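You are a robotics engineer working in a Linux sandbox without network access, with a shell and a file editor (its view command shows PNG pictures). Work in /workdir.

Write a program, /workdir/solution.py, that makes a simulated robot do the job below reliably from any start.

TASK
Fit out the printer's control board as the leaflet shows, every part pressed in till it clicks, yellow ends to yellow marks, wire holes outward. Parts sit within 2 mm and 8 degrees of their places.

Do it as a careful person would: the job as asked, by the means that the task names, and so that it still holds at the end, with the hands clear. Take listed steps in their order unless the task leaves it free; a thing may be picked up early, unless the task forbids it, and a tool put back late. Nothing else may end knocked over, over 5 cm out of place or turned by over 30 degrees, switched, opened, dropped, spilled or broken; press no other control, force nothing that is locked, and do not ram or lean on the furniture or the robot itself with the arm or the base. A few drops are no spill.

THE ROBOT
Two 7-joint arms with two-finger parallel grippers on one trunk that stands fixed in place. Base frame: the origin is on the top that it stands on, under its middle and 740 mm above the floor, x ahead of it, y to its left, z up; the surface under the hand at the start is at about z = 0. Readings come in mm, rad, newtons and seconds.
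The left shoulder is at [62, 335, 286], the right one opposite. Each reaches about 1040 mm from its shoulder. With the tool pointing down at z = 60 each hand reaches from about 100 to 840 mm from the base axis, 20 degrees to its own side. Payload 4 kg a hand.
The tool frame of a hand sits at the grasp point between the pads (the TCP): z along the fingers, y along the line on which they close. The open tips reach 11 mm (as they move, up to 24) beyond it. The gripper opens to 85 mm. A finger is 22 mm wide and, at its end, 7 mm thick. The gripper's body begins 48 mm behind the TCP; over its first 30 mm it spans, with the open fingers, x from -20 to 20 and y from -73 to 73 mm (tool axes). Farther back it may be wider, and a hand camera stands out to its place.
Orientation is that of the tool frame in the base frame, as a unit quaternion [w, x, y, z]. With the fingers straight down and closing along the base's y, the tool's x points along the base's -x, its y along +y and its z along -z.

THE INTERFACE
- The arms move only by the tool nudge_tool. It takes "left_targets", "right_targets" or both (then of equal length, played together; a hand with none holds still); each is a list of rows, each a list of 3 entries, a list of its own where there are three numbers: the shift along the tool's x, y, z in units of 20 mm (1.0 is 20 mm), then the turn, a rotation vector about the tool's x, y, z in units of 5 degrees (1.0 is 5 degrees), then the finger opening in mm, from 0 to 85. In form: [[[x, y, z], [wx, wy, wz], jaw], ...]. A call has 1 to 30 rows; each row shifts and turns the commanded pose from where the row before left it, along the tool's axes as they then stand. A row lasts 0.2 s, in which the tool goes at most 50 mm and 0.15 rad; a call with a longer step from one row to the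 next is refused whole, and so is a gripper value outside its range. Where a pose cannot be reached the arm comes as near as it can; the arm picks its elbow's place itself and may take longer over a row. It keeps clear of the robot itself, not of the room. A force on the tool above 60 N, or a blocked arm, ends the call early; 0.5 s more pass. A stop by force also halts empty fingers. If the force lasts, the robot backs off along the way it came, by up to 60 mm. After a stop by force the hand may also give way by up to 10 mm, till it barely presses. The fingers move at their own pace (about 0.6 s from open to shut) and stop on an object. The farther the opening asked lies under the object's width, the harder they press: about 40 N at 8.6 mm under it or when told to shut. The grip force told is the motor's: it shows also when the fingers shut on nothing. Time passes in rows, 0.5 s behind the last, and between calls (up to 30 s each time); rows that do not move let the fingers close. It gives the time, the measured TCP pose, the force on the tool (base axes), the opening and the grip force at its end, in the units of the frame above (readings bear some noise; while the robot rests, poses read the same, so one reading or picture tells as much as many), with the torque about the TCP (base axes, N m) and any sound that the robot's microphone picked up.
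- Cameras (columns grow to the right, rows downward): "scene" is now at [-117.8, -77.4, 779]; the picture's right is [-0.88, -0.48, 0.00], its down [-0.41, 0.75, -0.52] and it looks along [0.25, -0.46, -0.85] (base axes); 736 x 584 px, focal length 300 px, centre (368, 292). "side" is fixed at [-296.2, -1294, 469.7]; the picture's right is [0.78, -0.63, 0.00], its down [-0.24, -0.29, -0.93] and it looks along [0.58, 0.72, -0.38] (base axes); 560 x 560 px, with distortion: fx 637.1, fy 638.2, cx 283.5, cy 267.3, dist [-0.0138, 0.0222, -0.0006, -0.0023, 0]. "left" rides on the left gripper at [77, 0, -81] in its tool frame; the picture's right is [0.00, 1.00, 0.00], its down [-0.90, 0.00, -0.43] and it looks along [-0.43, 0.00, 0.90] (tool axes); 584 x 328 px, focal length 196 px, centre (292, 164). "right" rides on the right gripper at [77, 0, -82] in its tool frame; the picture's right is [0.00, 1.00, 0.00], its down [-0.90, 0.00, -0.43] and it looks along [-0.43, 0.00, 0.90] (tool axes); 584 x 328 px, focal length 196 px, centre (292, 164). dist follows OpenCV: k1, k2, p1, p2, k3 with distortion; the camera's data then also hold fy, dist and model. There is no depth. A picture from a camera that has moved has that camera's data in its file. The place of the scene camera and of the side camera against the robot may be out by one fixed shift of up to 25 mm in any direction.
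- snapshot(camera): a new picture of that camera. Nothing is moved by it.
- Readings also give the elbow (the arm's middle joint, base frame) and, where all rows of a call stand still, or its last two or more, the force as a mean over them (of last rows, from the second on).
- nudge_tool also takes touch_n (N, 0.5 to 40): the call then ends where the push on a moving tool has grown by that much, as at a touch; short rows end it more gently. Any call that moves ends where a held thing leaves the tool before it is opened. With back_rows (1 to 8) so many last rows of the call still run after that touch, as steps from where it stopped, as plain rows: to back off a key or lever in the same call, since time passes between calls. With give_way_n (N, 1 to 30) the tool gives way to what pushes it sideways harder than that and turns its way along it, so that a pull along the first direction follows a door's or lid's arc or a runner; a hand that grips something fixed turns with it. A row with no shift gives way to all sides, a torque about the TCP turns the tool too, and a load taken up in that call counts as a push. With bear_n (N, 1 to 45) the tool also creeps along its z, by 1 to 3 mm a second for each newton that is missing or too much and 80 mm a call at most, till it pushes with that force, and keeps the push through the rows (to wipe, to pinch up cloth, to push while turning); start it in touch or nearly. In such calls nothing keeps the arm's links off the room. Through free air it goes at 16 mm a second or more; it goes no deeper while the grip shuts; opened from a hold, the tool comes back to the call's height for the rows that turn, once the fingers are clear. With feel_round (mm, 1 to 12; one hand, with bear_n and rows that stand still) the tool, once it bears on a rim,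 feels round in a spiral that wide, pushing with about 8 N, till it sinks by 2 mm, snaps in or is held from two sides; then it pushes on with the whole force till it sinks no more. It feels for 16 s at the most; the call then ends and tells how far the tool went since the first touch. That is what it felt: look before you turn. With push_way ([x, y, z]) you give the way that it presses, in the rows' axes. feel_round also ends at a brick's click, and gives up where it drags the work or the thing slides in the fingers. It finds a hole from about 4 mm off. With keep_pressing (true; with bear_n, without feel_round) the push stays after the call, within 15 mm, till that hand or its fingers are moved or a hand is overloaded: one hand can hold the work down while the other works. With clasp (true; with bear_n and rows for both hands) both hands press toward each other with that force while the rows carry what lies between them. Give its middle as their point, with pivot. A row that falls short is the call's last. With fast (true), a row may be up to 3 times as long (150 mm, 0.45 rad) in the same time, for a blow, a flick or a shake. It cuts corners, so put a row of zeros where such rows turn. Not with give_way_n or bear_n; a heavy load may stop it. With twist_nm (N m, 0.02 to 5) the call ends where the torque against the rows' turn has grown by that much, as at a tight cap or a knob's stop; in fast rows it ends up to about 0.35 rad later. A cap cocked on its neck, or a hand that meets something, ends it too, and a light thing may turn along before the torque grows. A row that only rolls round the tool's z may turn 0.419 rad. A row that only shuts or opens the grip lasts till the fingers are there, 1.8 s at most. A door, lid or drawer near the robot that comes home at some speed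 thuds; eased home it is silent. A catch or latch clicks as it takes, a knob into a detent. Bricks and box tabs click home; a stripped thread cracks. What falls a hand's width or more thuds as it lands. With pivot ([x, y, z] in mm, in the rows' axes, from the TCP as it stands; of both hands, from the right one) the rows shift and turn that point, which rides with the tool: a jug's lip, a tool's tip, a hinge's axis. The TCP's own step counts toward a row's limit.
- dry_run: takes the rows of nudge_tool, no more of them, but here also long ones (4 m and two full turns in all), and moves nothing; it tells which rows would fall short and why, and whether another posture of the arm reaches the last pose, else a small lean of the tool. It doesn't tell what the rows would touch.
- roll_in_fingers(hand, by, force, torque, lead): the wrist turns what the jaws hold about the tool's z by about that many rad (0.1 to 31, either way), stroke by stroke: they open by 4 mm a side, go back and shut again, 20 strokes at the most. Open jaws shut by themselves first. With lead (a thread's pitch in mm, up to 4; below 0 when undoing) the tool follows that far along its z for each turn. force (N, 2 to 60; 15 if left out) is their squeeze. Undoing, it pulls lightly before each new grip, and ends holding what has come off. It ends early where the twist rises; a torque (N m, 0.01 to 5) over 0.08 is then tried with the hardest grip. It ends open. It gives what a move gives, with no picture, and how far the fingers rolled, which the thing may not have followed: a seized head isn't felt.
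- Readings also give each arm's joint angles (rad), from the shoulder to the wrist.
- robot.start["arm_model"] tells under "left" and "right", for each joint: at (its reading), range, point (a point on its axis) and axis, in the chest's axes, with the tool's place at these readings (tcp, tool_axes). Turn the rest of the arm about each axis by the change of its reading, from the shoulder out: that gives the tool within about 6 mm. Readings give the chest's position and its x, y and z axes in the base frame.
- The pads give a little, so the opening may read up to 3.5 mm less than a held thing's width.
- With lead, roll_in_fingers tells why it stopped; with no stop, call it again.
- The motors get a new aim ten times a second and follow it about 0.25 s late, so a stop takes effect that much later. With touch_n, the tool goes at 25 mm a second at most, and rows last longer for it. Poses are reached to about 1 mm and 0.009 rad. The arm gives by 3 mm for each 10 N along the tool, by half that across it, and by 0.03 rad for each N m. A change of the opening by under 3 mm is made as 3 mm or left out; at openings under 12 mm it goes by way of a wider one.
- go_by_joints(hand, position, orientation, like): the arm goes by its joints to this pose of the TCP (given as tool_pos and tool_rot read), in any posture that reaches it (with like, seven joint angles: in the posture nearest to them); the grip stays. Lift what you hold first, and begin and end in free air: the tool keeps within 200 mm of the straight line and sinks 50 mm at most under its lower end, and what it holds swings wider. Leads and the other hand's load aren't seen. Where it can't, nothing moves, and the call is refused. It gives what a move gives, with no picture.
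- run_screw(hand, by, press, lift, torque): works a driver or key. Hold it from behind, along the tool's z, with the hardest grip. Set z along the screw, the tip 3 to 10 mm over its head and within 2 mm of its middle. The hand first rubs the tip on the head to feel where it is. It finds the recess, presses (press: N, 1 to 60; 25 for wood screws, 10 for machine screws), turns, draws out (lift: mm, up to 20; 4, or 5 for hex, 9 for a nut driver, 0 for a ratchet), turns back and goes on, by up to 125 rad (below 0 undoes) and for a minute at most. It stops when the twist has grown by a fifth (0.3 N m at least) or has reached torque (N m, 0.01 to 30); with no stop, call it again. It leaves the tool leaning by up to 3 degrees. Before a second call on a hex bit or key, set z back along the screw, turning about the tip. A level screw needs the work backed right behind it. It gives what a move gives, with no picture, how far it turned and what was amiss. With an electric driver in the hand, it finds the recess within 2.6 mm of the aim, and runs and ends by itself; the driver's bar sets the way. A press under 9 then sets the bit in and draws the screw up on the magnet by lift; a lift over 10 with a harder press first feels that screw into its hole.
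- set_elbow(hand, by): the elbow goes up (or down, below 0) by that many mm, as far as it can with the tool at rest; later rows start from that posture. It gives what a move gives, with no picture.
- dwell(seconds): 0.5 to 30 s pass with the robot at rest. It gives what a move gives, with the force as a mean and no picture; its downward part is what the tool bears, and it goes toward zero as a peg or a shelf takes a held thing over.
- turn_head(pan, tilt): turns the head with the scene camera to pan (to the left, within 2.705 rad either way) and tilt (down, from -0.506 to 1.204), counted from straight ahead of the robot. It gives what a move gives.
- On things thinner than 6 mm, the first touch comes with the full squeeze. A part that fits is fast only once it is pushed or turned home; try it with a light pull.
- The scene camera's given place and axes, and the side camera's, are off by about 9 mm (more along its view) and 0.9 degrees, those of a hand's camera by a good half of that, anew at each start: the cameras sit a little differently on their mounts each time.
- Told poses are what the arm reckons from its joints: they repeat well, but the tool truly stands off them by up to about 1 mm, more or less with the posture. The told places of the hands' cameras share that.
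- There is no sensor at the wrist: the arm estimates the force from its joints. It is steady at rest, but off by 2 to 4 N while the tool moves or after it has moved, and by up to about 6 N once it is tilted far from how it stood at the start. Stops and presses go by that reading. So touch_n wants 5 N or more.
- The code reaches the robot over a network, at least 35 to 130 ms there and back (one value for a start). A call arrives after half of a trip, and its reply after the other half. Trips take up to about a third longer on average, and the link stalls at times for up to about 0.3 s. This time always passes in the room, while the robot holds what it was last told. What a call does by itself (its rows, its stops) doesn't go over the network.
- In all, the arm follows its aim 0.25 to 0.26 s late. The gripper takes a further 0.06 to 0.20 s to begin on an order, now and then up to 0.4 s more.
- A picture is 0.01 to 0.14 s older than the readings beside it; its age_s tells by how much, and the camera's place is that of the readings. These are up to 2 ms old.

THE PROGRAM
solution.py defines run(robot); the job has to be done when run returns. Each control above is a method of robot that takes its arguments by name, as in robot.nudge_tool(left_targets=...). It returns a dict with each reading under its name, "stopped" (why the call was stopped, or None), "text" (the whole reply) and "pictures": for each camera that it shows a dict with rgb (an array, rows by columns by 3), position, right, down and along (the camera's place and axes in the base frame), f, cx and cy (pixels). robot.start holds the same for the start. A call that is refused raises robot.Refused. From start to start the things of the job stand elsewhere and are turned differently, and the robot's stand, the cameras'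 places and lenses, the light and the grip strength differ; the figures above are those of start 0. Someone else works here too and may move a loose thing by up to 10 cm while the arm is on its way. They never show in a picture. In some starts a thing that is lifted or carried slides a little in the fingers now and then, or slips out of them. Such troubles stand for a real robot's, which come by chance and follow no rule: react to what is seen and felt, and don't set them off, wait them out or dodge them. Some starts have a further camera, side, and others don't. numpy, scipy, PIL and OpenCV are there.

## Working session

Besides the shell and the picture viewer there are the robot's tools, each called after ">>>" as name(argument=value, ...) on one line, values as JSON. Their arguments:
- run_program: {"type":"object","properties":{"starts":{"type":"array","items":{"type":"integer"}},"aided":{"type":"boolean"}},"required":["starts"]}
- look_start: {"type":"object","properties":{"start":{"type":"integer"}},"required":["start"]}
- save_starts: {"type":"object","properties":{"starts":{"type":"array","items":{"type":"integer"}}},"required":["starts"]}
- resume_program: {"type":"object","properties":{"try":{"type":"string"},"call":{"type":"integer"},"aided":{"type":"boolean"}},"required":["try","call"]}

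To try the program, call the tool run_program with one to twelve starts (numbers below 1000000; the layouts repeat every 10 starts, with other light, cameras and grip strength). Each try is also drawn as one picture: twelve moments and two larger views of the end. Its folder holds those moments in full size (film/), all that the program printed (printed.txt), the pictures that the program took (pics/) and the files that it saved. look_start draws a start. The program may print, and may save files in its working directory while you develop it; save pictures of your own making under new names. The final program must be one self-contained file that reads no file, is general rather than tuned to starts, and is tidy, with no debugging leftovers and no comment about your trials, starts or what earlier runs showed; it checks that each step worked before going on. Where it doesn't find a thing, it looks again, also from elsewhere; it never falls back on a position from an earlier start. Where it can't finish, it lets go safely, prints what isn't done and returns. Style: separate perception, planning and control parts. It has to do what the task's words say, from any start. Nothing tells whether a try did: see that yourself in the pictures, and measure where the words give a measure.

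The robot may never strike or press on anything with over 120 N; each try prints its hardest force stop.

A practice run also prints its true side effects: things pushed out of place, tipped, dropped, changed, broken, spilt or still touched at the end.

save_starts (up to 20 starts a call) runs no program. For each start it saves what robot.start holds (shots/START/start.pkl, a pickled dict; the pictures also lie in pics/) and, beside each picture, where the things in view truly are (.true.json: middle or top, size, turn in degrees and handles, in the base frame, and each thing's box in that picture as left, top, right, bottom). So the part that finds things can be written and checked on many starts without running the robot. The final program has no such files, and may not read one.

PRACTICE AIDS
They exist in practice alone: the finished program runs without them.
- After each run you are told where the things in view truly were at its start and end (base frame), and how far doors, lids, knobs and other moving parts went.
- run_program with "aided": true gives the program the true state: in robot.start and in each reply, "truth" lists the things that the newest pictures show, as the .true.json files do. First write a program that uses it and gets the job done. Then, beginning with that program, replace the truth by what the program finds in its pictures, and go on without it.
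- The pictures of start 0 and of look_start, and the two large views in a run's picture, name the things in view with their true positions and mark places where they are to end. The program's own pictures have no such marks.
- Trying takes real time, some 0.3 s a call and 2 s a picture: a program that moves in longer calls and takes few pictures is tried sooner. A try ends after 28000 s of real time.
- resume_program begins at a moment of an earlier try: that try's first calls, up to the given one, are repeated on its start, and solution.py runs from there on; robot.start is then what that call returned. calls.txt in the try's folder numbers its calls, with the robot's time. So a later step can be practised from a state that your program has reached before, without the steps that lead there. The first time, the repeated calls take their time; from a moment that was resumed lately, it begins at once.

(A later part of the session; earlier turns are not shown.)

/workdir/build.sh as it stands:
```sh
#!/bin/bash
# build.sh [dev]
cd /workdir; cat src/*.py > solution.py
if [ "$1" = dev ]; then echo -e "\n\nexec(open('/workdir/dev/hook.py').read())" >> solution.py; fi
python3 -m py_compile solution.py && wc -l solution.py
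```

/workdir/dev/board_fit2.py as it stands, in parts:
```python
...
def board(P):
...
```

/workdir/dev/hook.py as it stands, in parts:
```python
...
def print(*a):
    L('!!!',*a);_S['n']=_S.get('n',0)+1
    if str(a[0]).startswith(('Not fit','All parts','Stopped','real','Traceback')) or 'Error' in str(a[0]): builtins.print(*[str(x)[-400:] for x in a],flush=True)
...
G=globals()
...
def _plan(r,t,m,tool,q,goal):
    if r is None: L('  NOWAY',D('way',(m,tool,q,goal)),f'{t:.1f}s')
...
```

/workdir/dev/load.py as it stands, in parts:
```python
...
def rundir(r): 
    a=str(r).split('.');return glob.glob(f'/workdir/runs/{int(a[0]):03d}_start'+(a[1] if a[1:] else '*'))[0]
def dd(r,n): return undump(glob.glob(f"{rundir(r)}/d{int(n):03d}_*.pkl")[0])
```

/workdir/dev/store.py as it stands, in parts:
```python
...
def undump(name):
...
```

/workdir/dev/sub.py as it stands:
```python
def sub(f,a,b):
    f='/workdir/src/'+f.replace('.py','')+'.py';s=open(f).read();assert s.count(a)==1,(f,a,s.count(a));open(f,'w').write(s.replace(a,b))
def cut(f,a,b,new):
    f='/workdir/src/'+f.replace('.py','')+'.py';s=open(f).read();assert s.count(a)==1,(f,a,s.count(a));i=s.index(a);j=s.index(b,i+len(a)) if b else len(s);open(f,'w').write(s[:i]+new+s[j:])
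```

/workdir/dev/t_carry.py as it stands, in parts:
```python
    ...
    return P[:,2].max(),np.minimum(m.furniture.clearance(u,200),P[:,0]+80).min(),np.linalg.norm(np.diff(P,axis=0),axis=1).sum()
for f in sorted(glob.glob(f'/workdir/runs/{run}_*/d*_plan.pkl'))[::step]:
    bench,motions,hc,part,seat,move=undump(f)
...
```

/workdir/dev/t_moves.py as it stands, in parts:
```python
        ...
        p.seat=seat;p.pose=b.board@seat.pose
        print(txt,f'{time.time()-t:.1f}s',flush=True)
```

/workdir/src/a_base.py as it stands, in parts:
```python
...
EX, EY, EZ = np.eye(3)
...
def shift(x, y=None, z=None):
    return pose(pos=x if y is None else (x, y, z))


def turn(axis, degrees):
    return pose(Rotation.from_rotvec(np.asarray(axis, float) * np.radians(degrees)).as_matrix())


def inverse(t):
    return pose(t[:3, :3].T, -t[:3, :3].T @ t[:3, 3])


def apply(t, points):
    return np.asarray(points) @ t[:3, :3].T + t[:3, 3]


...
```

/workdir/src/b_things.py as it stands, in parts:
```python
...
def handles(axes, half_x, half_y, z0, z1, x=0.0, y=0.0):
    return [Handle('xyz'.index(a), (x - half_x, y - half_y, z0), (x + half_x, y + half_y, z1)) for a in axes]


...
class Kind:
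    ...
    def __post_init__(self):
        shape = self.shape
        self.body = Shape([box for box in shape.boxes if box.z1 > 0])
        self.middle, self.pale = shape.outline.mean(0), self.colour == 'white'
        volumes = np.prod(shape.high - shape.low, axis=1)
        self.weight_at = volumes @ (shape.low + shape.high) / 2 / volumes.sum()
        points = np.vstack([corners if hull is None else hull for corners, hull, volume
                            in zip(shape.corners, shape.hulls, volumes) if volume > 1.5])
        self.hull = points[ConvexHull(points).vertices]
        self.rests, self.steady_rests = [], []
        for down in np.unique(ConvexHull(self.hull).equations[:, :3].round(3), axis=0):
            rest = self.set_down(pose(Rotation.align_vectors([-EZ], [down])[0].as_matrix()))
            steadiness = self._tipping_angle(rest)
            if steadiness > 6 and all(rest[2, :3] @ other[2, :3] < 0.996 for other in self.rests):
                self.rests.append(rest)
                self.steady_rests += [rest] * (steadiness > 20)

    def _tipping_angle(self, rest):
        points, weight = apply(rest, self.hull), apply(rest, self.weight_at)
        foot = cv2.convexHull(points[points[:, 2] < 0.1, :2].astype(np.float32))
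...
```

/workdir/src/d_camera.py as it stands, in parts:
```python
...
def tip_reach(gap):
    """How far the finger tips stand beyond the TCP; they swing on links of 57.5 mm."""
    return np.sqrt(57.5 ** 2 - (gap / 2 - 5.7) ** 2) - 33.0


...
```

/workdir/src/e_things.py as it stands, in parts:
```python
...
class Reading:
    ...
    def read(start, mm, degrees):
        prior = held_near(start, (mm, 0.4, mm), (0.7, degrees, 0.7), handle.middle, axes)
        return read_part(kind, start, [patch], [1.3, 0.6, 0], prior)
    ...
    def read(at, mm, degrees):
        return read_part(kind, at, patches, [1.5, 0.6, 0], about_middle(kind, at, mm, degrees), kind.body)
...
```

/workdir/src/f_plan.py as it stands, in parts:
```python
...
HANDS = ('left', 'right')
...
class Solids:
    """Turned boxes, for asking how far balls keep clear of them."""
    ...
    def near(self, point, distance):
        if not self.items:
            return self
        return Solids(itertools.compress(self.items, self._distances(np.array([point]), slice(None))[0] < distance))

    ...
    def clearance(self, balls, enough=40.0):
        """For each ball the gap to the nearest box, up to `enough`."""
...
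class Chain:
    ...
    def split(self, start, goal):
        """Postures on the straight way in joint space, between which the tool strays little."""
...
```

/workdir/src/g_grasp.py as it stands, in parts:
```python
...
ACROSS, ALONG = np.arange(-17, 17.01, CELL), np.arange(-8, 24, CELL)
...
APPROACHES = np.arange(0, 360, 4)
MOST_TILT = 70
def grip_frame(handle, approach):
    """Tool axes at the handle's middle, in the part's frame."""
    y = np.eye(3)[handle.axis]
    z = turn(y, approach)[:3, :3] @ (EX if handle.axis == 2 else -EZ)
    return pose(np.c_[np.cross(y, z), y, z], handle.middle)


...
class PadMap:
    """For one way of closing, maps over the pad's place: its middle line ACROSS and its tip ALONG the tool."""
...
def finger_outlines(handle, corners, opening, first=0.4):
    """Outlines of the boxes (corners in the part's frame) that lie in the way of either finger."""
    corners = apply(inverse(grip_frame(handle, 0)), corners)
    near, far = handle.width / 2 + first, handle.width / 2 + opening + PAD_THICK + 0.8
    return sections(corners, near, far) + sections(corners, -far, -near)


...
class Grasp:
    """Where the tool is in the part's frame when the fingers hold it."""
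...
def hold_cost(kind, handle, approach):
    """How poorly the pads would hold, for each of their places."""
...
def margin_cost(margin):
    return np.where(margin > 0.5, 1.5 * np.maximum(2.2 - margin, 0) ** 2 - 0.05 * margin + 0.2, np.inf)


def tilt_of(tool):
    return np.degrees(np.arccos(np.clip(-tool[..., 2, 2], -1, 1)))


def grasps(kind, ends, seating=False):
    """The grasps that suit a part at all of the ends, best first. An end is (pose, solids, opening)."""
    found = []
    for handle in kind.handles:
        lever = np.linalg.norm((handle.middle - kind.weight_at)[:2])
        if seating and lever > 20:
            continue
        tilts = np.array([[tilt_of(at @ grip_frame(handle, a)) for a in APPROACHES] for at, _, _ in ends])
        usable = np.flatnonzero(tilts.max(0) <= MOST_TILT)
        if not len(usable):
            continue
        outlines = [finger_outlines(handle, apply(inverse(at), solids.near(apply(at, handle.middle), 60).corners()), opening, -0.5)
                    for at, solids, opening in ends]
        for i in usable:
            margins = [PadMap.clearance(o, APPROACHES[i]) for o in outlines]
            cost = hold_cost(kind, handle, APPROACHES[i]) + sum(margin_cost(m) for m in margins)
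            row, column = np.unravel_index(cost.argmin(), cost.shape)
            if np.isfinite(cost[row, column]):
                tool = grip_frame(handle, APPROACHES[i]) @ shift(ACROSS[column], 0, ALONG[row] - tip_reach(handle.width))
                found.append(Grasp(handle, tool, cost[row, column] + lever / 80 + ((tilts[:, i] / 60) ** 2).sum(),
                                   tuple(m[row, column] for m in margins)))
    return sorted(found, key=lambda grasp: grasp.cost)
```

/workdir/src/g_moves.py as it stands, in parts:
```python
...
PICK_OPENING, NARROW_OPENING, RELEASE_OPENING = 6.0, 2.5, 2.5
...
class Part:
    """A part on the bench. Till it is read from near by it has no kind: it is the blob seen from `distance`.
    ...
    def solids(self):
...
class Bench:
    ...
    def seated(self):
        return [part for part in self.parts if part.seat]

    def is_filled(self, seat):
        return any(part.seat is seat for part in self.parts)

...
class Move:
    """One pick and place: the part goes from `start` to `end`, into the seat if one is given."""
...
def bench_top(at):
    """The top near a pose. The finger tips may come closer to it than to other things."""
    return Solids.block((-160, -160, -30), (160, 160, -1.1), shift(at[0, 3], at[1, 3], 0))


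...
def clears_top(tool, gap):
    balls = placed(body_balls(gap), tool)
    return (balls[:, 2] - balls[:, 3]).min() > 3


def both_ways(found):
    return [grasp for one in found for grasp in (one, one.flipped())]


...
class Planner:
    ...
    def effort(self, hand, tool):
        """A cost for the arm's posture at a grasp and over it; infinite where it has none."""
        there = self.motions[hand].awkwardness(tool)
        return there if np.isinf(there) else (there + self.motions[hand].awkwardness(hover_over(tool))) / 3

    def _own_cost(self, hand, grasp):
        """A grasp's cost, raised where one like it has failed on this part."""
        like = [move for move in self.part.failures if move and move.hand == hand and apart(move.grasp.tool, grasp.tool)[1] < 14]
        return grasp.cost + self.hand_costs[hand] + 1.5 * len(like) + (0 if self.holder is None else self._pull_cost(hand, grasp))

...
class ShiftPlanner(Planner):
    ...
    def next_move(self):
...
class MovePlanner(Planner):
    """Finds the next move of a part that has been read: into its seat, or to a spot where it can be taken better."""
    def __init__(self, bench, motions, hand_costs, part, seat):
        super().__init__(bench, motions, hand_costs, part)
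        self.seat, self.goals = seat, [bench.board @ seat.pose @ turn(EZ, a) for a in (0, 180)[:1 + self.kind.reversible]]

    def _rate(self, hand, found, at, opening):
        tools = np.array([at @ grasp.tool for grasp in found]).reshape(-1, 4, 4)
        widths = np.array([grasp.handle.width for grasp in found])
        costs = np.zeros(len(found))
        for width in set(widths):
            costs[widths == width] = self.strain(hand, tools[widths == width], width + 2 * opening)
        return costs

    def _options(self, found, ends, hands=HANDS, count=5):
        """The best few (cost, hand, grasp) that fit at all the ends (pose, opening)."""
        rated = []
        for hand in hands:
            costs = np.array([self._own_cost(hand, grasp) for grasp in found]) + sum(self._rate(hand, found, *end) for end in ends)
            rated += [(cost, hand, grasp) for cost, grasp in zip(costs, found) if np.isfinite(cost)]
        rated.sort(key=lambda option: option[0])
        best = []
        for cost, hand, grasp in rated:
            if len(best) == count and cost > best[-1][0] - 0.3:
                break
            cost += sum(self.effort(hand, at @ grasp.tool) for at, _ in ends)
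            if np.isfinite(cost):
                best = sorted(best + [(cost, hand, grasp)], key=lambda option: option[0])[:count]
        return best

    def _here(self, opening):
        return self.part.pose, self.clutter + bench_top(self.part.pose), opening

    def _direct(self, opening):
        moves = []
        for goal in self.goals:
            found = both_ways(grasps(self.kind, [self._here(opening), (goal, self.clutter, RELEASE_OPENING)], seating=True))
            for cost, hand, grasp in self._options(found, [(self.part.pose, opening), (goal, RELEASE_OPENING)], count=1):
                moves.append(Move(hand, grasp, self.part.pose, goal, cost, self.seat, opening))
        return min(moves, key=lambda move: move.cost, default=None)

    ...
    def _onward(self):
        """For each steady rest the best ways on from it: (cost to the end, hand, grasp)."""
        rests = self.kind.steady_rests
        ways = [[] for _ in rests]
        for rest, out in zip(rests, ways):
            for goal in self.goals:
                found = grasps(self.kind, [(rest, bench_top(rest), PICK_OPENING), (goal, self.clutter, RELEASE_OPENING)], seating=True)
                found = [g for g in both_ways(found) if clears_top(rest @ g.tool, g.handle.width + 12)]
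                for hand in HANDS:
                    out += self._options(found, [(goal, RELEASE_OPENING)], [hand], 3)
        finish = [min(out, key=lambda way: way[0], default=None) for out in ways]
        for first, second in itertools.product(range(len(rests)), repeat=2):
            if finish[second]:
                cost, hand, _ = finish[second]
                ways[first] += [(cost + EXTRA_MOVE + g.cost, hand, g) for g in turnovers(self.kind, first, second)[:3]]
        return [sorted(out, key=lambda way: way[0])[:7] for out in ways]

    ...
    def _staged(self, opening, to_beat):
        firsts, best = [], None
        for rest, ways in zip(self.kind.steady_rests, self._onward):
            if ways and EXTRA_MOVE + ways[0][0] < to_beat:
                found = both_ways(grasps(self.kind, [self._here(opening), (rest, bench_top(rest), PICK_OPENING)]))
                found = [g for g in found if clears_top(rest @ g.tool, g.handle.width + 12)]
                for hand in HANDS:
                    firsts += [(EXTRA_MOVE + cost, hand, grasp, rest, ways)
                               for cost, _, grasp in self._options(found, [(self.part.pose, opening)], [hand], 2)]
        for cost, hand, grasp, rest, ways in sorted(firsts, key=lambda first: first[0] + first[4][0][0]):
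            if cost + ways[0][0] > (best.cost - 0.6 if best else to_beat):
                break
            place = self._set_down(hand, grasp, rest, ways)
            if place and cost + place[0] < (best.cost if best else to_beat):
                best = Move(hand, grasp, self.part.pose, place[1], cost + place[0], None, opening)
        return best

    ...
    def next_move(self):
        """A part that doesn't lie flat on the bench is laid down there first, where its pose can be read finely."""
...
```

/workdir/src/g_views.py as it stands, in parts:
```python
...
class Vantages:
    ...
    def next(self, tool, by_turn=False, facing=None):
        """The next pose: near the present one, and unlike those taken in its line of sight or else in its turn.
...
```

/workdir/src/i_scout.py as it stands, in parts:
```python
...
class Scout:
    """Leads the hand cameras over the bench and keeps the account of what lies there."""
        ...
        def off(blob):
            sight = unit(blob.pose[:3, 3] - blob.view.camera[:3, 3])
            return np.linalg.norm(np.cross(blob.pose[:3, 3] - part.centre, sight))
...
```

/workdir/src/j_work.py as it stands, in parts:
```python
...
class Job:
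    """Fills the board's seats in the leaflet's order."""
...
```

```bash
cd /workdir && cat > /tmp/e.py <<'EOF'
exec(open('/workdir/dev/sub.py').read())
sub('b_things','''                self.steady_rests += [rest] * (steadiness > 20)
''','''                self.steady_rests += [rest] * (steadiness > 20)
        if len(self.steady_rests) < 3:
            self.steady_rests = self.rests
''')
cut('g_grasp','def grasps(kind, ends, seating=False):',None,'''def grasps(kind, ends, fitted=None):
    """The grasps that suit a part at all of the ends, best first. An end is (pose, solids, opening).

    If the last end is a seat, `fitted` gives the parts on the board, which the fingers should keep well off.
    """
    def in_the_way(handle, at, solids, opening, margin=0.0):
        corners = solids.near(apply(at, handle.middle), 60).corners(margin)
        return finger_outlines(handle, apply(inverse(at), corners), opening, -0.5)
    found = []
    for handle in kind.handles:
        lever = np.linalg.norm((handle.middle - kind.weight_at)[:2])
        tilts = np.array([[tilt_of(at @ grip_frame(handle, a)) for a in APPROACHES] for at, _, _ in ends])
        usable = np.flatnonzero(tilts.max(0) <= MOST_TILT)
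        if not len(usable) or (fitted and lever > 20):
            continue
        outlines = [in_the_way(handle, *end) for end in ends]
        neighbours = fitted and in_the_way(handle, ends[-1][0], fitted, ends[-1][2], 1.0)
        for i in usable:
            margins = [PadMap.clearance(o, APPROACHES[i]) for o in outlines]
            cost = hold_cost(kind, handle, APPROACHES[i]) + sum(margin_cost(m) for m in margins)
            if neighbours:
                cost = cost + 0.6 * np.maximum(3.5 - PadMap.clearance(neighbours, APPROACHES[i]), 0) ** 2
            row, column = np.unravel_index(cost.argmin(), cost.shape)
            if np.isfinite(cost[row, column]):
                tool = grip_frame(handle, APPROACHES[i]) @ shift(ACROSS[column], 0, ALONG[row] - tip_reach(handle.width))
                found.append(Grasp(handle, tool, cost[row, column] + lever / 80 + ((tilts[:, i] / 60) ** 2).sum(),
                                   tuple(m[row, column] for m in margins)))
    return sorted(found, key=lambda grasp: grasp.cost)
''')
sub('g_moves','''[:1 + self.kind.reversible]]
''','''[:1 + self.kind.reversible]]
        self.fitted = Solids(item for other in bench.seated() for item in other.solids().items)
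''')
sub('g_moves','''    def _direct(self, opening):
        moves = []
        for goal in self.goals:
            found = both_ways(grasps(self.kind, [self._here(opening), (goal, self.clutter, RELEASE_OPENING)], seating=True))
            for cost, hand, grasp in self._options(found, [(self.part.pose, opening), (goal, RELEASE_OPENING)], count=1):
                moves.append(Move(hand, grasp, self.part.pose, goal, cost, self.seat, opening))
''','''    def _seating(self, start, goal):
        """The grasps that take the part from a start (pose, solids, opening) into the seat."""
        return both_ways(grasps(self.kind, [start, (goal, self.clutter, RELEASE_OPENING)], self.fitted))

    def _stretch(self, hand):
        """A cost for pressing the part in with an arm that is stretched far, and so gives much."""
        return max(np.linalg.norm((self.goals[0][:3, 3] - self.motions[hand].chain.shoulder)[:2]) - 750, 0) / 40

    def _direct(self, opening):
        moves = []
        for goal in self.goals:
            found = self._seating(self._here(opening), goal)
            for hand in HANDS:
                for cost, _, grasp in self._options(found, [(self.part.pose, opening), (goal, RELEASE_OPENING)], hand, 1):
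                    moves.append(Move(hand, grasp, self.part.pose, goal, cost + self._stretch(hand), self.seat, opening))
''')
sub('g_moves','''                found = grasps(self.kind, [(rest, bench_top(rest), PICK_OPENING), (goal, self.clutter, RELEASE_OPENING)], seating=True)
                found = [g for g in both_ways(found) if clears_top(rest @ g.tool, g.handle.width + 12)]
                for hand in HANDS:
                    out += self._options(found, [(goal, RELEASE_OPENING)], [hand], 3)
''','''                found = self._seating((rest, bench_top(rest), PICK_OPENING), goal)
                found = [g for g in found if clears_top(rest @ g.tool, g.handle.width + 12)]
                out += [(cost + self._stretch(hand), hand, grasp) for hand in HANDS
                        for cost, _, grasp in self._options(found, [(goal, RELEASE_OPENING)], hand, 3)]
''')
sub('g_moves','[(self.part.pose, opening)], [hand], 2)]','[(self.part.pose, opening)], hand, 2)]')
cut('g_moves','    def _options(self, found, ends, hands=HANDS, count=5):','    def _here(self, opening):','''    def _options(self, found, ends, hand, count):
        """A hand's best few (cost, grasp) that fit at all the ends (pose, opening)."""
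        costs = np.array([self._own_cost(hand, grasp) for grasp in found]) + sum(self._rate(hand, found, *end) for end in ends)
        best = []
        for i in np.argsort(costs):
            if np.isinf(costs[i]) or len(best) == count and costs[i] > best[-1][0] - 0.3:
                break
            cost = costs[i] + sum(self.effort(hand, at @ found[i].tool) for at, _ in ends)
            if np.isfinite(cost):
                best = sorted(best + [(cost, found[i])], key=lambda option: option[0])[:count]
        return best

''')
s=open('/workdir/src/g_moves.py').read().replace('for cost, _, grasp in self._options','for cost, grasp in self._options');open('/workdir/src/g_moves.py','w').write(s)
EOF
python3 /tmp/e.py && cat > dev/t_replan.py <<'EOF'
from load import *
import sys
# replan dumps and compare with the old plan
def desc(P,m):
    if m is None: return 'none'
    return f'{m.hand[0]} h{P.kind.handles.index(m.grasp.handle)} t{tilt_of(m.start@m.grasp.tool):.0f}>{tilt_of(m.end@m.grasp.tool):.0f} c{m.cost:.1f} {np.round(m.grasp.margins,1)} '+('SEAT' if m.seat else f'up{m.end[2,:3].round(1)}')
n=0
for r in sys.argv[1:]:
    r,_,ks=r.partition(':')
    for f in sorted(glob.glob(rundir(r)+'/d*_plan.pkl')):
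        k=int(os.path.basename(f)[1:4])
        if ks and str(k) not in ks.split(','): continue
        bench,motions,costs,part,seat,m=undump(f)
        t=time.time();P=MovePlanner(bench,motions,costs,part,seat);m2=P.next_move();n+=1
        a=desc(P,m2)
        try: b=desc(P,m)
        except ValueError: b=f'{m.hand[0]} h? t{tilt_of(m.start@m.grasp.tool):.0f}>{tilt_of(m.end@m.grasp.tool):.0f} c{m.cost:.1f} '+('SEAT' if m.seat else '')
        if ks or m is None or m2 is None or abs(m.cost-m2.cost)>0.7: print(r,k,seat.label,b,' => ',a,f'{time.time()-t:.1f}s')
print(n)
EOF
dev/py dev/t_replan.py 28.30:111,117 28.35 28.36
```

```text
28.30 111 RADIO none  =>  r h2 t4>4 c12.9 [4. 4.] up[-0.  0. -1.] 3.5s
28.30 117 RADIO none  =>  r h2 t4>4 c12.8 [4. 4.] up[-0.  0. -1.] 2.7s
28.35 22 Y l h0 t68>32 c5.9 [2.3 2.3] SEAT  =>  r h0 t64>36 c7.3 [2.4 4. ] up[0. 0. 1.] 1.0s
28.35 33 X l h0 t48>52 c6.1 [2.6 3.7] SEAT  =>  l h0 t48>52 c7.9 [2.6 3.7] SEAT 1.0s
28.35 65 Z2 l h0 t64>36 c5.8 [1.9 1.9] SEAT  =>  r h0 t64>36 c7.1 [2.6 4. ] up[0. 0. 1.] 1.3s
28.36 101 RELAY l h0 t50>40 c5.5 [4.  2.3] SEAT  =>  r h0 t26>26 c6.5 [4. 4.] up[0. 1. 0.] 1.3s
58
```

```bash
cd /workdir && cat > dev/t_chain.py <<'EOF'
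from load import *
import sys
def desc(P,m):
    if m is None: return 'none'
    return f'{m.hand[0]} h{P.kind.handles.index(m.grasp.handle)} t{tilt_of(m.start@m.grasp.tool):.0f}>{tilt_of(m.end@m.grasp.tool):.0f} c{m.cost:.1f} {np.round(m.grasp.margins,1)} '+('SEAT' if m.seat else f'up{m.end[2,:3].round(1)} {m.end[:2,3].round()}')
for r in sys.argv[1:]:
    r,_,ks=r.partition(':')
    for k in ks.split(','):
        bench,motions,costs,part,seat,m=dd(r,k);print(r,k)
        for i in range(6):
            t=time.time();P=MovePlanner(bench,motions,costs,part,seat);m=P.next_move();print('   ',desc(P,m),f'{time.time()-t:.1f}s')
            if m is None or m.seat: break
            part.pose=shift(0.7,-0.5,0)@m.end@turn(EZ,1)
EOF
dev/py dev/t_chain.py 28.30:111,117,127
```

```text
28.30 111
    r h2 t4>4 c12.9 [4. 4.] up[-0.  0. -1.] [ 116. -668.] 4.2s
    r h3 t68>45 c9.3 [2.2 2.6] up[0.9 0.  0.4] [ 380. -502.] 1.4s
    r h1 t59>8 c2.4 [4. 4.] SEAT 0.2s
28.30 117
    r h2 t4>4 c12.8 [4. 4.] up[-0.  0. -1.] [ 380. -500.] 3.2s
    r h3 t48>65 c9.4 [2.2 2.4] up[0.9 0.  0.4] [  42. -619.] 1.5s
    r h1 t63>4 c2.3 [4. 4.] SEAT 0.2s
28.30 127
    l h3 t48>65 c10.7 [2.2 2.4] up[0.9 0.  0.4] [ 332. -210.] 1.7s
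    r h1 t63>4 c2.3 [4. 4.] SEAT 0.2s
```

```bash
cd /workdir && sed -n '655,659p' runs/028_start30/calls.txt | cut -c1-150; sed -n '/^class Scout/,$p' src/i_scout.py
```

```text
655 1212.5 s nudge_tool
656 1214.1 s nudge_tool
657 1215.8 s nudge_tool
658 1217.3 s nudge_tool
659 1217.4 s snapshot
class Scout:
    """Leads the hand cameras over the bench and keeps the account of what lies there."""

    def __init__(self, crew, bench, head_picture):
        self.crew, self.bench, self.top = crew, bench, TopMap()
        eye, along = np.array(head_picture['position']), np.array(head_picture['along'])
        self.middle = float(np.clip(eye[1] - along[1] * eye[2] / min(along[2], -0.3), -700, 700))
        self.main = 'right' if self.middle < 0 else 'left'
        self.lost_at, self.blind = [], set()

    def survey(self):
        """Finds the board, the holders, the furniture and the parts that show from above."""
        hand, bench, strips = self.main, self.bench, {}
        self.crew.arms[hand].open_to(85)
        ways = np.sign(self.middle - self.crew.arms[hand].tool[1, 3]) * np.array([-2, -1, 0, 1, 2, 3, 4, 5, -3, -4, -5])
        for count, y in enumerate(self.middle + STRIP * ways):
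            strips[y] = self._overhead(hand, 240, y, 330) if abs(y) < 1050 else None
            if count >= 4 and strips[y] or count == 4:
                bench.board = find_board([view for view in strips.values() if view])
                if bench.board is not None:
                    break
        else:
            raise Trouble('the board was not found')
        self.middle = bench.board[1, 3]
        for y in np.r_[min(strips) - STRIP * np.arange(1, 4), max(strips) + STRIP * np.arange(1, 4)]:
            if abs(y - self.middle) < WORK_SPAN + 40:
                strips[y] = self._overhead(hand, 240, y, 330)
        if not self.calibrate(hand):
            raise Trouble(f'the {hand} camera could not be brought over the board')
        views = [self.crew.arms[hand].camera.revised(view) for view in strips.values() if view]
        bench.holders, bench.furniture = find_holders(views), Solids()
        for view in views:
            self.top.add_survey(view)
            self.note(view)
        self._outline_furniture()
        bench.parts = [part for part in bench.parts if self._in_work_area(part.centre)]

    def _outline_furniture(self):
        self.bench.furniture = self.top.furniture(replace(self.bench, parts=[part for part in self.bench.parts if part.long]).clutter())

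    def calibrate(self, hand):
        """Finds out, from views of the board, how a hand's camera sits on its mount. Tells whether that is known."""
        bench, camera = self.bench, self.crew.arms[hand].camera
        if camera.calibrated or hand in self.blind:
            return camera.calibrated
        first = not self.crew.arms[other_hand(hand)].camera.calibrated
        views = list(itertools.islice(self._views(hand, bench.board[:3, 3], 175, WIDE_RAYS, by_turn=True), 6))
        if len(views) < 2:
            self.blind.add(hand)
            return False
        for _ in range(4):
            before = camera.mount
            camera.mount, board, camera.blur = calibrate(bench.board_shape(), views, bench.board, 20 if first else 1)
            bench.board = board if first else bench.board
            views = [camera.revised(view) for view in views]
            if max(apart(before, camera.mount)) < 1:
                break
        camera.calibrated = True
        return True

    def _overhead(self, hand, x, y, height):
        arm = self.crew.arms[hand]
        for tool in itertools.islice(overhead_poses(self.crew.motion(hand, True), arm.camera.mount, arm.tool, x, y, height), 3):
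            with contextlib.suppress(NoWay):
                self.crew.go(hand, tool)
                return self.crew.look(hand)
        return None

    def _views(self, hand, target, depth, rays, part=None, by_turn=False):
        """Views of a point from ever new sides; of a part whose pose is known, toward its telling side."""
        arm = self.crew.arms[hand]
        arm.open_to(85)
        vantages = Vantages(self.crew.motion(hand, True), arm.camera.mount,
                            self.bench.clutter(part) + self.bench.furniture, target, depth, rays)
        for _ in range(14):
            facing = part.pose[:3, 0 if part.kind in TERMINALS else 2] if part and part.kind else None
            tool = vantages.next(arm.tool, by_turn, facing)
            if tool is None:
                return
            try:
                self.crew.go(hand, tool)
            except NoWay:
                vantages.taken.pop()
            else:
                yield self.crew.look(hand)

    def _any_views(self, target, depth, rays, part=None):
        """Views by the main hand, and where that has none by the other."""
        for hand in (self.main, other_hand(self.main)):
            if self.calibrate(hand):
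                yield from self._views(hand, target, depth, rays, part)

    def _in_work_area(self, point):
        return (XS[1] < point[0] < 560 and abs(point[1] - self.middle) < WORK_SPAN + 40
                and self.bench.furniture.clearance(np.r_[point, 0])[()] > -15)

    def _trued_up(self, view, point):
        place = apply(inverse(self.bench.board), point) * (1, 1, 0)
        return trued_up(view, self.bench.board_shape(), self.bench.board, place)

    def note(self, view, strays=False):
        """Enters the parts that a view shows anew and strikes out those that are gone.

        Gives the view's blobs; with `strays` also those on the board, which are not entered.
        """
        bench, bare = self.bench, bare_top(view)
        self.top.add(view, bare)
        bench.spots = self.top.spots(self.middle)
        eye = view.camera[:3, 3]
        read = self._cover(view, [part for part in bench.loose() if part.kind])
        blobs = find_blobs(view, bare, bench.holders, bench.board_shape(), bench.board, read, strays)
        blobs = [blob for blob in blobs if self._in_work_area(blob.pose[:3, 3]) and unit(eye - blob.pose[:3, 3])[2] > 0.5]
        plain = bare | is_pink(view.rgb)
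        for part in bench.loose():
            corners = part.solids().corners()
            mask = cover(view, corners)
            own = [blob for blob in blobs if blob.share_in(mask) > 0.3]
            if not own and view.shows(corners.reshape(-1, 3)).all() and plain[mask].mean() > 0.95:
                self.lose(part)
                continue
            nearest = min(own, key=lambda blob: np.linalg.norm(blob.pose[:3, 3] - part.centre), default=None)
            if nearest and not part.kind and not part.checked and nearest.whole and nearest.distance < part.distance - 20:
                part.take(nearest)
        self._enter([blob for blob in blobs if blob.pose[2, 3] < BOARD_HEIGHT], view)
        return blobs

    @staticmethod
    def _cover(view, parts):
        return cover(view, [corners for part in parts for corners in part.solids().corners(1.5 * part.long)], 3)

    def _enter(self, blobs, view):
        known = self._cover(view, self.bench.loose())
        self.bench.parts += [Part().take(blob) for blob in blobs if blob.share_in(known) < 0.3]

    def lose(self, part):
        if part in self.bench.parts:
            self.bench.parts.remove(part)
            self.lost_at.append(part.centre)

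    def inspect(self, part):
        """Reads the kind and pose of a part, and of those close to it, from near by."""
        part.forget()
        bench, views, seen = self.bench, [], []
        stray = bench.beside_board(part.centre, 1) and not part.long
        rays = WIDE_RAYS + ((-0.45, -0.35), (0.45, -0.35)) if part.long else NEAR_RAYS
        for view in self._any_views(part.centre, 165 if part.long else 105, rays, part):
            views.append(self._trued_up(view, part.centre) if stray else view)
            seen.append(self.note(views[-1], stray))
            if part not in bench.parts:
                return
            if len(seen) in (3, 5, 7) and (self._read(part, seen) or len(seen) == (7 if part.kind else 5)):
                break
        else:
            self._read(part, seen)
        part.checked = True
        self._outline_furniture()
        if part.kind:
            seen = [self.note(view, stray) for view in views]
        elif part.centre[2] > BOARD_HEIGHT or len(self._blobs_of(part, seen)) < 2:
            bench.parts.remove(part)
        for other in bench.loose():
            if other in bench.parts and not other.kind and not other.checked and other.solids().clearance(np.r_[part.centre, 0], 99)[()] < 45:
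                other.checked = self._read(other, seen)

    @staticmethod
    def _blobs_of(part, seen):
        def off(blob):
            sight = unit(blob.pose[:3, 3] - blob.view.camera[:3, 3])
            return np.linalg.norm(np.cross(blob.pose[:3, 3] - part.centre, sight))
        nearest = [min(blobs, key=off) for blobs in seen if blobs]
        return sorted((blob for blob in nearest if off(blob) < (70 if part.long else 18)), key=lambda blob: not blob.whole)

    def _read(self, part, seen):
        """Sets the part's kind and pose if the views allow; tells whether they leave no doubt."""
        bench, blobs = self.bench, self._blobs_of(part, seen)
        if len(blobs) < 2:
            return False
        likeness = {kind: np.mean([blob.likeness(kind) for blob in blobs]) for kind in KINDS}
        small = [kind for kind in KINDS if kind is not BRIDGE]
        kinds = [kind for kind in small if likeness[kind] > max(0.4, max(map(likeness.get, small)) - 0.25)]
        if likeness[BRIDGE] > 0.4 and max(blob.size[1] for blob in blobs) > LONGEST_SMALL_PART:
            kinds = [BRIDGE]
        if not kinds:
            return False
        leaning = bool(bench.clutter(part).clearance(np.r_[crossing(blobs), 0])[()] < 15) and not part.long
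        levels = [0.0] + [HOLDER.high[0, 2], BOARD_HEIGHT + PLATE.high[0, 2], BOARD_HEIGHT] * leaning
        readings = recognise(blobs, kinds, levels, leaning, bench.scenery(part))
        if readings[0].explained < GOOD_READING and not leaning and not part.long:
            readings = sorted(readings + recognise(blobs, kinds, levels, True, bench.scenery(part)), key=lambda reading: reading.cost)
        best = readings[0]
        in_sight = np.mean([blob.view.shows(apply(best.pose, best.kind.hull)).mean() for blob in blobs])
        if best.explained < FAIR_READING or in_sight < 0.35:
            return False
        part.kind, part.pose, part.likeness = best.kind, best.pose, likeness
        alike, sure = [best.pose], best.explained > GOOD_READING and len(blobs) > 2
        if best.kind in TERMINALS:
            alike.append(best.pose @ turn(EZ, 180))
            evidence = sum(hole_evidence(best.kind, best.pose, blob.view) for blob in blobs)
            part.pose, sure = alike[evidence < 0], sure and abs(evidence) > 0.8
        rivals = [r for r in readings if r.kind is not best.kind or not any(same_pose(best.kind, r.pose, at) for at in alike)]
        part.sure = sure and all(r.cost > 1.04 * best.cost for r in rivals)
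        bench.parts = [other for other in bench.parts if other is part or other.seat or not part.fills_place_of(other)]
        return part.sure

    def find(self, kind):
        """A loose part of this kind whose pose is known; failing that, an unread one that looks like it."""
        searches = self._searches(kind)
        for _ in range(120):
            ready = [part for part in self.bench.loose() if part.checked and part.kind is kind]
            likely = [part for part in self.bench.loose() if not part.checked and (
                part.kind is kind if part.kind else part.likeness[kind] > max(0.45, max(part.likeness.values()) - 0.2))]
            unread = [part for part in self.bench.loose() if not part.kind and not part.long
                      and part.likeness[kind] > max(0.75, max(part.likeness.values()) - 0.1)
                      and sum(move is None or move.rough for move in part.failures) < 3]
            least = min((len(part.failures) for part in likely), default=np.inf)
            if any(len(part.failures) <= least + 1 for part in ready):
                return min(reversed(ready), key=lambda part: len(part.failures))
            if likely:
                self.inspect(max(likely, key=lambda part: part.likeness[kind] - len(part.failures)))
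            elif unread:
                return unread[0]
            elif not next(searches, False):
                break
        raise NotFound(f'no {kind.name} was found')

    def _searches(self, kind):
        """Ever wider looks for a part that is missing."""
        points = []
        while self.lost_at:
            points.append(np.r_[self.lost_at.pop()[:2], 10])
            for view in itertools.islice(self._any_views(points[-1], 220, WIDE_RAYS), 2):
                self.note(view)
                yield True
            if self.bench.beside_board(points[-1], 40):
                yield from self._search_board(kind)
        yield from self._search_gaps()
        for part in self.bench.loose():
            part.distance = np.inf
        for y in self.middle + 150 * np.array([0, -1, -2, -3, 1, 2, 3]):
            view = self._overhead(self.main, 220, y, 250)
            if view:
                self.note(view)
                yield True

        def promise(part):
            near = any(part.solids().clearance(np.r_[point, 0], 999)[()] < 80 for point in points)
            return part.likeness[kind] + 0.5 * near - part.checked
        suspects = sorted(self.bench.loose(), key=promise, reverse=True)
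        yield from self._search_among(suspects[:3])
        yield from self._search_board(kind)
        yield from self._search_edges()
        yield from self._search_among(suspects[3:])

    def _search_among(self, parts):
        """Reads these parts, since one of them may have been taken for something else, or hide a second one."""
        for part in parts:
            if part in self.bench.parts:
                self.inspect(part)
                yield True

    def _search_gaps(self):
        """Looks where the top has not been seen bare."""
        tried = [arm.chain.column[0] for arm in self.crew.arms.values()] + [HEAD_POST[0]]
        for _ in range(10):
            cells = self.top.unexplained(self.middle, self.bench.clutter() + self.bench.furniture)
            cells = cells[ball_gaps(np.c_[cells, np.zeros(len(cells))][:, None], np.array(tried)) > 8]
            if not len(cells):
                return
            tried.append(np.r_[cells[np.abs(cells[:, 1] - self.middle).argmin()], 30])
            for view in itertools.islice(self._any_views(tried[-1][:3], 190, WIDE_RAYS), 1):
                self.note(view)
                yield True

    def _search_board(self, kind):
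        """Looks for a part that lies on the board."""
        for y in (-50, 50):
            middle = apply(self.bench.board, (0, y, 0))
            for view in itertools.islice(self._any_views(middle, 150, WIDE_RAYS), 2):
                view = self._trued_up(view, middle)
                self._enter([blob for blob in self.note(view, True) if blob.likeness(kind) > 0.65], view)
                yield True

    def _search_edges(self):
        """Looks round the board from near by."""
        for x, y in ((-85, -70), (-85, 70), (0, 120), (85, 70), (85, -70), (0, -120)):
            target = apply(self.bench.board, (x, y, 8 - BOARD_HEIGHT))
            for view in itertools.islice(self._any_views(target, 140, WIDE_RAYS), 2):
                self.note(view)
                yield True

    def check_seats(self, parts):
        """Looks whether these parts sit rightly in their seats; one that doesn't counts as loose again."""
        middle = np.mean([part.centre for part in parts], axis=0)
        spread = max(np.linalg.norm(part.centre - middle) + part.kind.body.radius for part in parts)
        views = list(itertools.islice(self._any_views(middle, 95 + 0.7 * spread, WIDE_RAYS, parts[0]), 2))
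        for part in parts:
            part.checked = True
            if not self._sits(part, views):
                near = itertools.islice(self._any_views(part.centre, 165 if part.long else 100, NEAR_RAYS, part), 3)
                if not self._sits(part, list(near), True):
                    print(f'{part.seat.label}: the {part.kind.name} does not sit rightly')
                    part.forget()

    def _sits(self, part, views, if_unclear=False):
        views = [self._trued_up(view, part.centre) for view in views if view.shows(part.centre[None]).all()]
        if not views:
            return if_unclear
        planned, others = read_in_seat(part.kind, part.pose, views, self.bench.scenery(part))
        off = [r for r in others if not same_pose(part.kind, r.pose, part.pose, 1.8, 7)]
        if part.kind in TERMINALS:
            off = [r for r in off if r.pose[:3, 0] @ part.pose[:3, 0] > 0]
            if sum(hole_evidence(part.kind, part.pose, view) for view in views) < (-0.8 if if_unclear else 0.5):
                return False
        if if_unclear:
            return planned.explained > 0.15 and all(r.cost > 0.8 * planned.cost for r in off)
        return planned.explained > FAIR_READING and all(r.cost > 0.92 * planned.cost for r in off)
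```

```bash
cd /workdir && cp dev/extra_base.py dev/extra.py && cat >> dev/extra.py <<'EOF'

# ---- experiment: resume with steps <= DONE fitted
DONE=4
_cal0=Scout.calibrate
def _cal(s,hand):
    if not s.bench.seated():
        for seat in JOB.spent:
            if seat.step<=DONE: s.bench.parts.append(Part(s.bench.board@seat.pose,kind=seat.kind,seat=seat,checked=True))
    r=_cal0(s,hand)
    for p in s.bench.seated(): p.pose=s.bench.board@p.seat.pose
    return r
Scout.calibrate=_cal
_w0=Job.work
def _w(s):
    G['JOB']=s
    s.spent={k:(99 if k.step>DONE+1 else 0) for k in s.spent}
    _w0(s)
Job.work=_w
def _ns(s): return next((x for x in s.spent if x.label=='RADIO' and not s.bench.is_filled(x) and s.spent[x]<12),None)
Job._next_seat=_ns
EOF
./build.sh dev
```

```text
3432 solution.py
```

>>> resume_program(try="028_start30", call=658, aided=true)

```text
start 30: the program ran to its end; ended at 1217 s after 0 calls; force stops 0; side effects: none; picture: runs/029_start30/film.png
truly, at the start (base frame, mm): stepper driver middle [417.0, -192.0, 7.0], turned 49.0 degrees; stepper driver middle [424.0, -365.0, 7.0], turned 24.0 degrees; stepper driver middle [408.0, -408.0, 11.0], turned 83.0 degrees; stepper driver middle [322.0, -328.0, 11.0], turned 50.0 degrees; extruder driver middle [333.0, -113.0, 7.0], turned -85.0 degrees; blade fuse middle [375.0, -690.0, 3.0], turned 108.0 degrees; blade fuse middle [358.0, -499.0, 3.0], turned -17.0 degrees; blade fuse middle [181.0, -902.0, 3.0], turned -89.0 degrees; wide terminal block middle [367.0, -305.0, 7.0], turned -101.0 degrees; wide terminal block middle [89.0, -889.0, 7.0], turned 110.0 degrees; narrow terminal block middle [114.0, -608.0, 6.0], turned 147.0 degrees; narrow terminal block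 middle [346.0, -608.0, 6.0], turned 30.0 degrees; plug-in relay middle [92.0, -133.0, 8.0], turned -164.0 degrees; radio module middle [45.0, -510.0, 8.0], turned 140.0 degrees; fan bridge middle [383.0, -822.0, 16.0], turned -95.0 degrees; thing middle [555.0, -20.0, 83.0], turned 90.0 degrees
truly, at the end (base frame, mm): stepper driver middle [281.0, -480.0, 40.0], turned -90.0 degrees; stepper driver middle [281.0, -450.0, 40.0], turned -91.0 degrees; stepper driver middle [281.0, -420.0, 40.0], turned -90.0 degrees; stepper driver middle [281.0, -510.0, 40.0], turned -89.0 degrees; extruder driver middle [281.0, -540.0, 40.0], turned -89.0 degrees; blade fuse middle [241.0, -402.0, 38.0], turned -90.0 degrees; blade fuse middle [241.0, -426.0, 38.0], turned -90.0 degrees; blade fuse middle [241.0, -450.0, 38.0], turned -90.0 degrees; wide terminal block middle [367.0, -305.0, 7.0], turned -101.0 degrees; wide terminal block middle [89.0, -889.0, 7.0], turned 110.0 degrees; narrow terminal block middle [114.0, -608.0, 6.0], turned 147.0 degrees; narrow terminal block middle [346.0, -608.0, 6.0], turned 30.0 degrees; plug-in relay middle [239.0, -510.0, 39.0], turned -90.0 degrees; radio module middle [380.0, -476.0, 8.0], turned 60.0 degrees; fan bridge middle [383.0, -822.0, 16.0], turned -95.0 degrees; leaflet middle [549.0, -432.0, 133.0], turned -87.0 degrees
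Traceback (most recent call last):
  File "<string>", line 88, in run
  File "solution.py", line 3423, in run
    job = Job(robot)
  File "solution.py", line 3329, in __init__
    self.scout = Scout(self.crew, self.bench, robot.start['pictures']['scene'])
                                              ~~~~~~~~~~~~~~~~~~~~~~~^^^^^^^^^
KeyError: 'scene'

real 0 troubles 544s cpu 1s sim 0s views 0 calls 0 mem 100
```

```bash
cd /workdir && cat >> dev/extra.py <<'EOF'
_j0=Job.__init__
def _j(s,robot):
    robot.start=dict(robot.start)
    robot.start['pictures']={'scene':robot.r.snapshot(camera='scene')['pictures']['scene']}
    if 'arm_model' not in robot.start: robot.start['arm_model']=pickle.load(open('/workdir/shots/0/start.pkl','rb'))['arm_model']
    _j0(s,robot)
Job.__init__=_j
EOF
ls shots | head -30 | tr '\n' ' '; ./build.sh dev
```

```text
0 1 10 11 12 13 14 15 16 17 18 19 2 3 4 5 6 7 8 9 3432 solution.py
```

>>> resume_program(try="028_start30", call=658, aided=true)

```text
start 30: the program ran to its end; ended at 1348 s after 45 calls; force stops 0; side effects: none; picture: runs/030_start30/film.png
truly, at the start (base frame, mm): stepper driver middle [417.0, -192.0, 7.0], turned 49.0 degrees; stepper driver middle [424.0, -365.0, 7.0], turned 24.0 degrees; stepper driver middle [408.0, -408.0, 11.0], turned 83.0 degrees; stepper driver middle [322.0, -328.0, 11.0], turned 50.0 degrees; extruder driver middle [333.0, -113.0, 7.0], turned -85.0 degrees; blade fuse middle [375.0, -690.0, 3.0], turned 108.0 degrees; blade fuse middle [358.0, -499.0, 3.0], turned -17.0 degrees; blade fuse middle [181.0, -902.0, 3.0], turned -89.0 degrees; wide terminal block middle [367.0, -305.0, 7.0], turned -101.0 degrees; wide terminal block middle [89.0, -889.0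, 7.0], turned 110.0 degrees; narrow terminal block middle [114.0, -608.0, 6.0], turned 147.0 degrees; narrow terminal block middle [346.0, -608.0, 6.0], turned 30.0 degrees; plug-in relay middle [92.0, -133.0, 8.0], turned -164.0 degrees; radio module middle [45.0, -510.0, 8.0], turned 140.0 degrees; fan bridge middle [383.0, -822.0, 16.0], turned -95.0 degrees; thing middle [555.0, -20.0, 83.0], turned 90.0 degrees
truly, at the end (base frame, mm): stepper driver middle [281.0, -480.0, 40.0], turned -90.0 degrees; stepper driver middle [281.0, -450.0, 40.0], turned -91.0 degrees; stepper driver middle [281.0, -420.0, 40.0], turned -90.0 degrees; stepper driver middle [281.0, -510.0, 40.0], turned -89.0 degrees; extruder driver middle [281.0, -540.0, 40.0], turned -89.0 degrees; wide terminal block middle [367.0, -305.0, 7.0], turned -101.0 degrees; wide terminal block middle [89.0, -889.0, 7.0], turned 110.0 degrees; narrow terminal block middle [114.0, -608.0, 6.0], turned 147.0 degrees; narrow terminal block middle [346.0, -608.0, 6.0], turned 30.0 degrees; plug-in relay middle [239.0, -510.0, 39.0], turned -90.0 degrees; radio module middle [380.0, -476.0, 8.0], turned 60.0 degrees; fan bridge middle [383.0, -822.0, 16.0], turned -95.0 degrees; parts holder middle [220.0, -720.0, 7.0], turned -90.0 degrees; fan guard middle [205.0, 580.0, 5.0], turned -90.0 degrees; fan duct middle [305.0, 570.0, 7.0], turned -90.0 degrees
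Not fitted: RADIO (radio module), FAN (narrow terminal block), HOT END (narrow terminal block), BED (wide terminal block), POWER (wide terminal block), FANS (fan bridge)
Traceback (most recent call last):
  File "<string>", line 88, in run
  File "solution.py", line 3425, in run
    job.work()
    ~~~~~~~~^^
  File "<string>", line 43, in _w
  File "solution.py", line 3333, in work
    self.scout.survey()
    ~~~~~~~~~~~~~~~~~^^
  File "<string>", line 42, in w
  File "<string>", line 78, in _sur
AttributeError: 'NoneType' object has no attribute 'get'

real 1 troubles 86s cpu 32s sim 1348s views 12 calls 44 mem 417
```

```bash
cd /workdir && sed -i 's/kind=seat.kind,seat=seat,checked=True))/kind=seat.kind,seat=seat,checked=True,size=np.zeros(2),likeness={k:0. for k in KINDS}))/' dev/extra.py && cp dev/extra.py dev/extra_resume.py && ./build.sh dev
```

```text
3432 solution.py
```

>>> resume_program(try="028_start30", call=658, aided=true)

```text
start 30: the program ran to its end; ended at 1468 s after 121 calls; force stops 0; side effects: none; picture: runs/031_start30/film.png
truly, at the start (base frame, mm): stepper driver middle [417.0, -192.0, 7.0], turned 49.0 degrees; stepper driver middle [424.0, -365.0, 7.0], turned 24.0 degrees; stepper driver middle [408.0, -408.0, 11.0], turned 83.0 degrees; stepper driver middle [322.0, -328.0, 11.0], turned 50.0 degrees; extruder driver middle [333.0, -113.0, 7.0], turned -85.0 degrees; blade fuse middle [375.0, -690.0, 3.0], turned 108.0 degrees; blade fuse middle [358.0, -499.0, 3.0], turned -17.0 degrees; blade fuse middle [181.0, -902.0, 3.0], turned -89.0 degrees; wide terminal block middle [367.0, -305.0, 7.0], turned -101.0 degrees; wide terminal block middle [89.0, -889.0, 7.0], turned 110.0 degrees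; narrow terminal block middle [114.0, -608.0, 6.0], turned 147.0 degrees; narrow terminal block middle [346.0, -608.0, 6.0], turned 30.0 degrees; plug-in relay middle [92.0, -133.0, 8.0], turned -164.0 degrees; radio module middle [45.0, -510.0, 8.0], turned 140.0 degrees; fan bridge middle [383.0, -822.0, 16.0], turned -95.0 degrees; thing middle [555.0, -20.0, 83.0], turned 90.0 degrees
truly, at the end (base frame, mm): stepper driver middle [281.0, -480.0, 40.0], turned -90.0 degrees; stepper driver middle [281.0, -450.0, 40.0], turned -91.0 degrees; stepper driver middle [281.0, -420.0, 40.0], turned -90.0 degrees; stepper driver middle [281.0, -510.0, 40.0], turned -89.0 degrees; extruder driver middle [281.0, -540.0, 40.0], turned -89.0 degrees; blade fuse middle [241.0, -402.0, 38.0], turned -90.0 degrees; blade fuse middle [241.0, -426.0, 38.0], turned -90.0 degrees; blade fuse middle [241.0, -450.0, 38.0], turned -90.0 degrees; wide terminal block middle [367.0, -305.0, 7.0], turned -101.0 degrees; wide terminal block middle [89.0, -889.0, 7.0], turned 110.0 degrees; narrow terminal block middle [114.0, -608.0, 6.0], turned 147.0 degrees; narrow terminal block middle [346.0, -608.0, 6.0], turned 30.0 degrees; plug-in relay middle [239.0, -510.0, 39.0], turned -90.0 degrees; radio module middle [241.0, -550.0, 35.0], turned -90.0 degrees; fan bridge middle [383.0, -822.0, 16.0], turned -95.0 degrees; parts holder middle [220.0, -720.0, 7.0], turned -90.0 degrees
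Not fitted: POWER (wide terminal block), BED (wide terminal block), HOT END (narrow terminal block), FAN (narrow terminal block), FANS (fan bridge)
real 0 troubles 156s cpu 53s sim 1468s views 28 calls 120 mem 415
```

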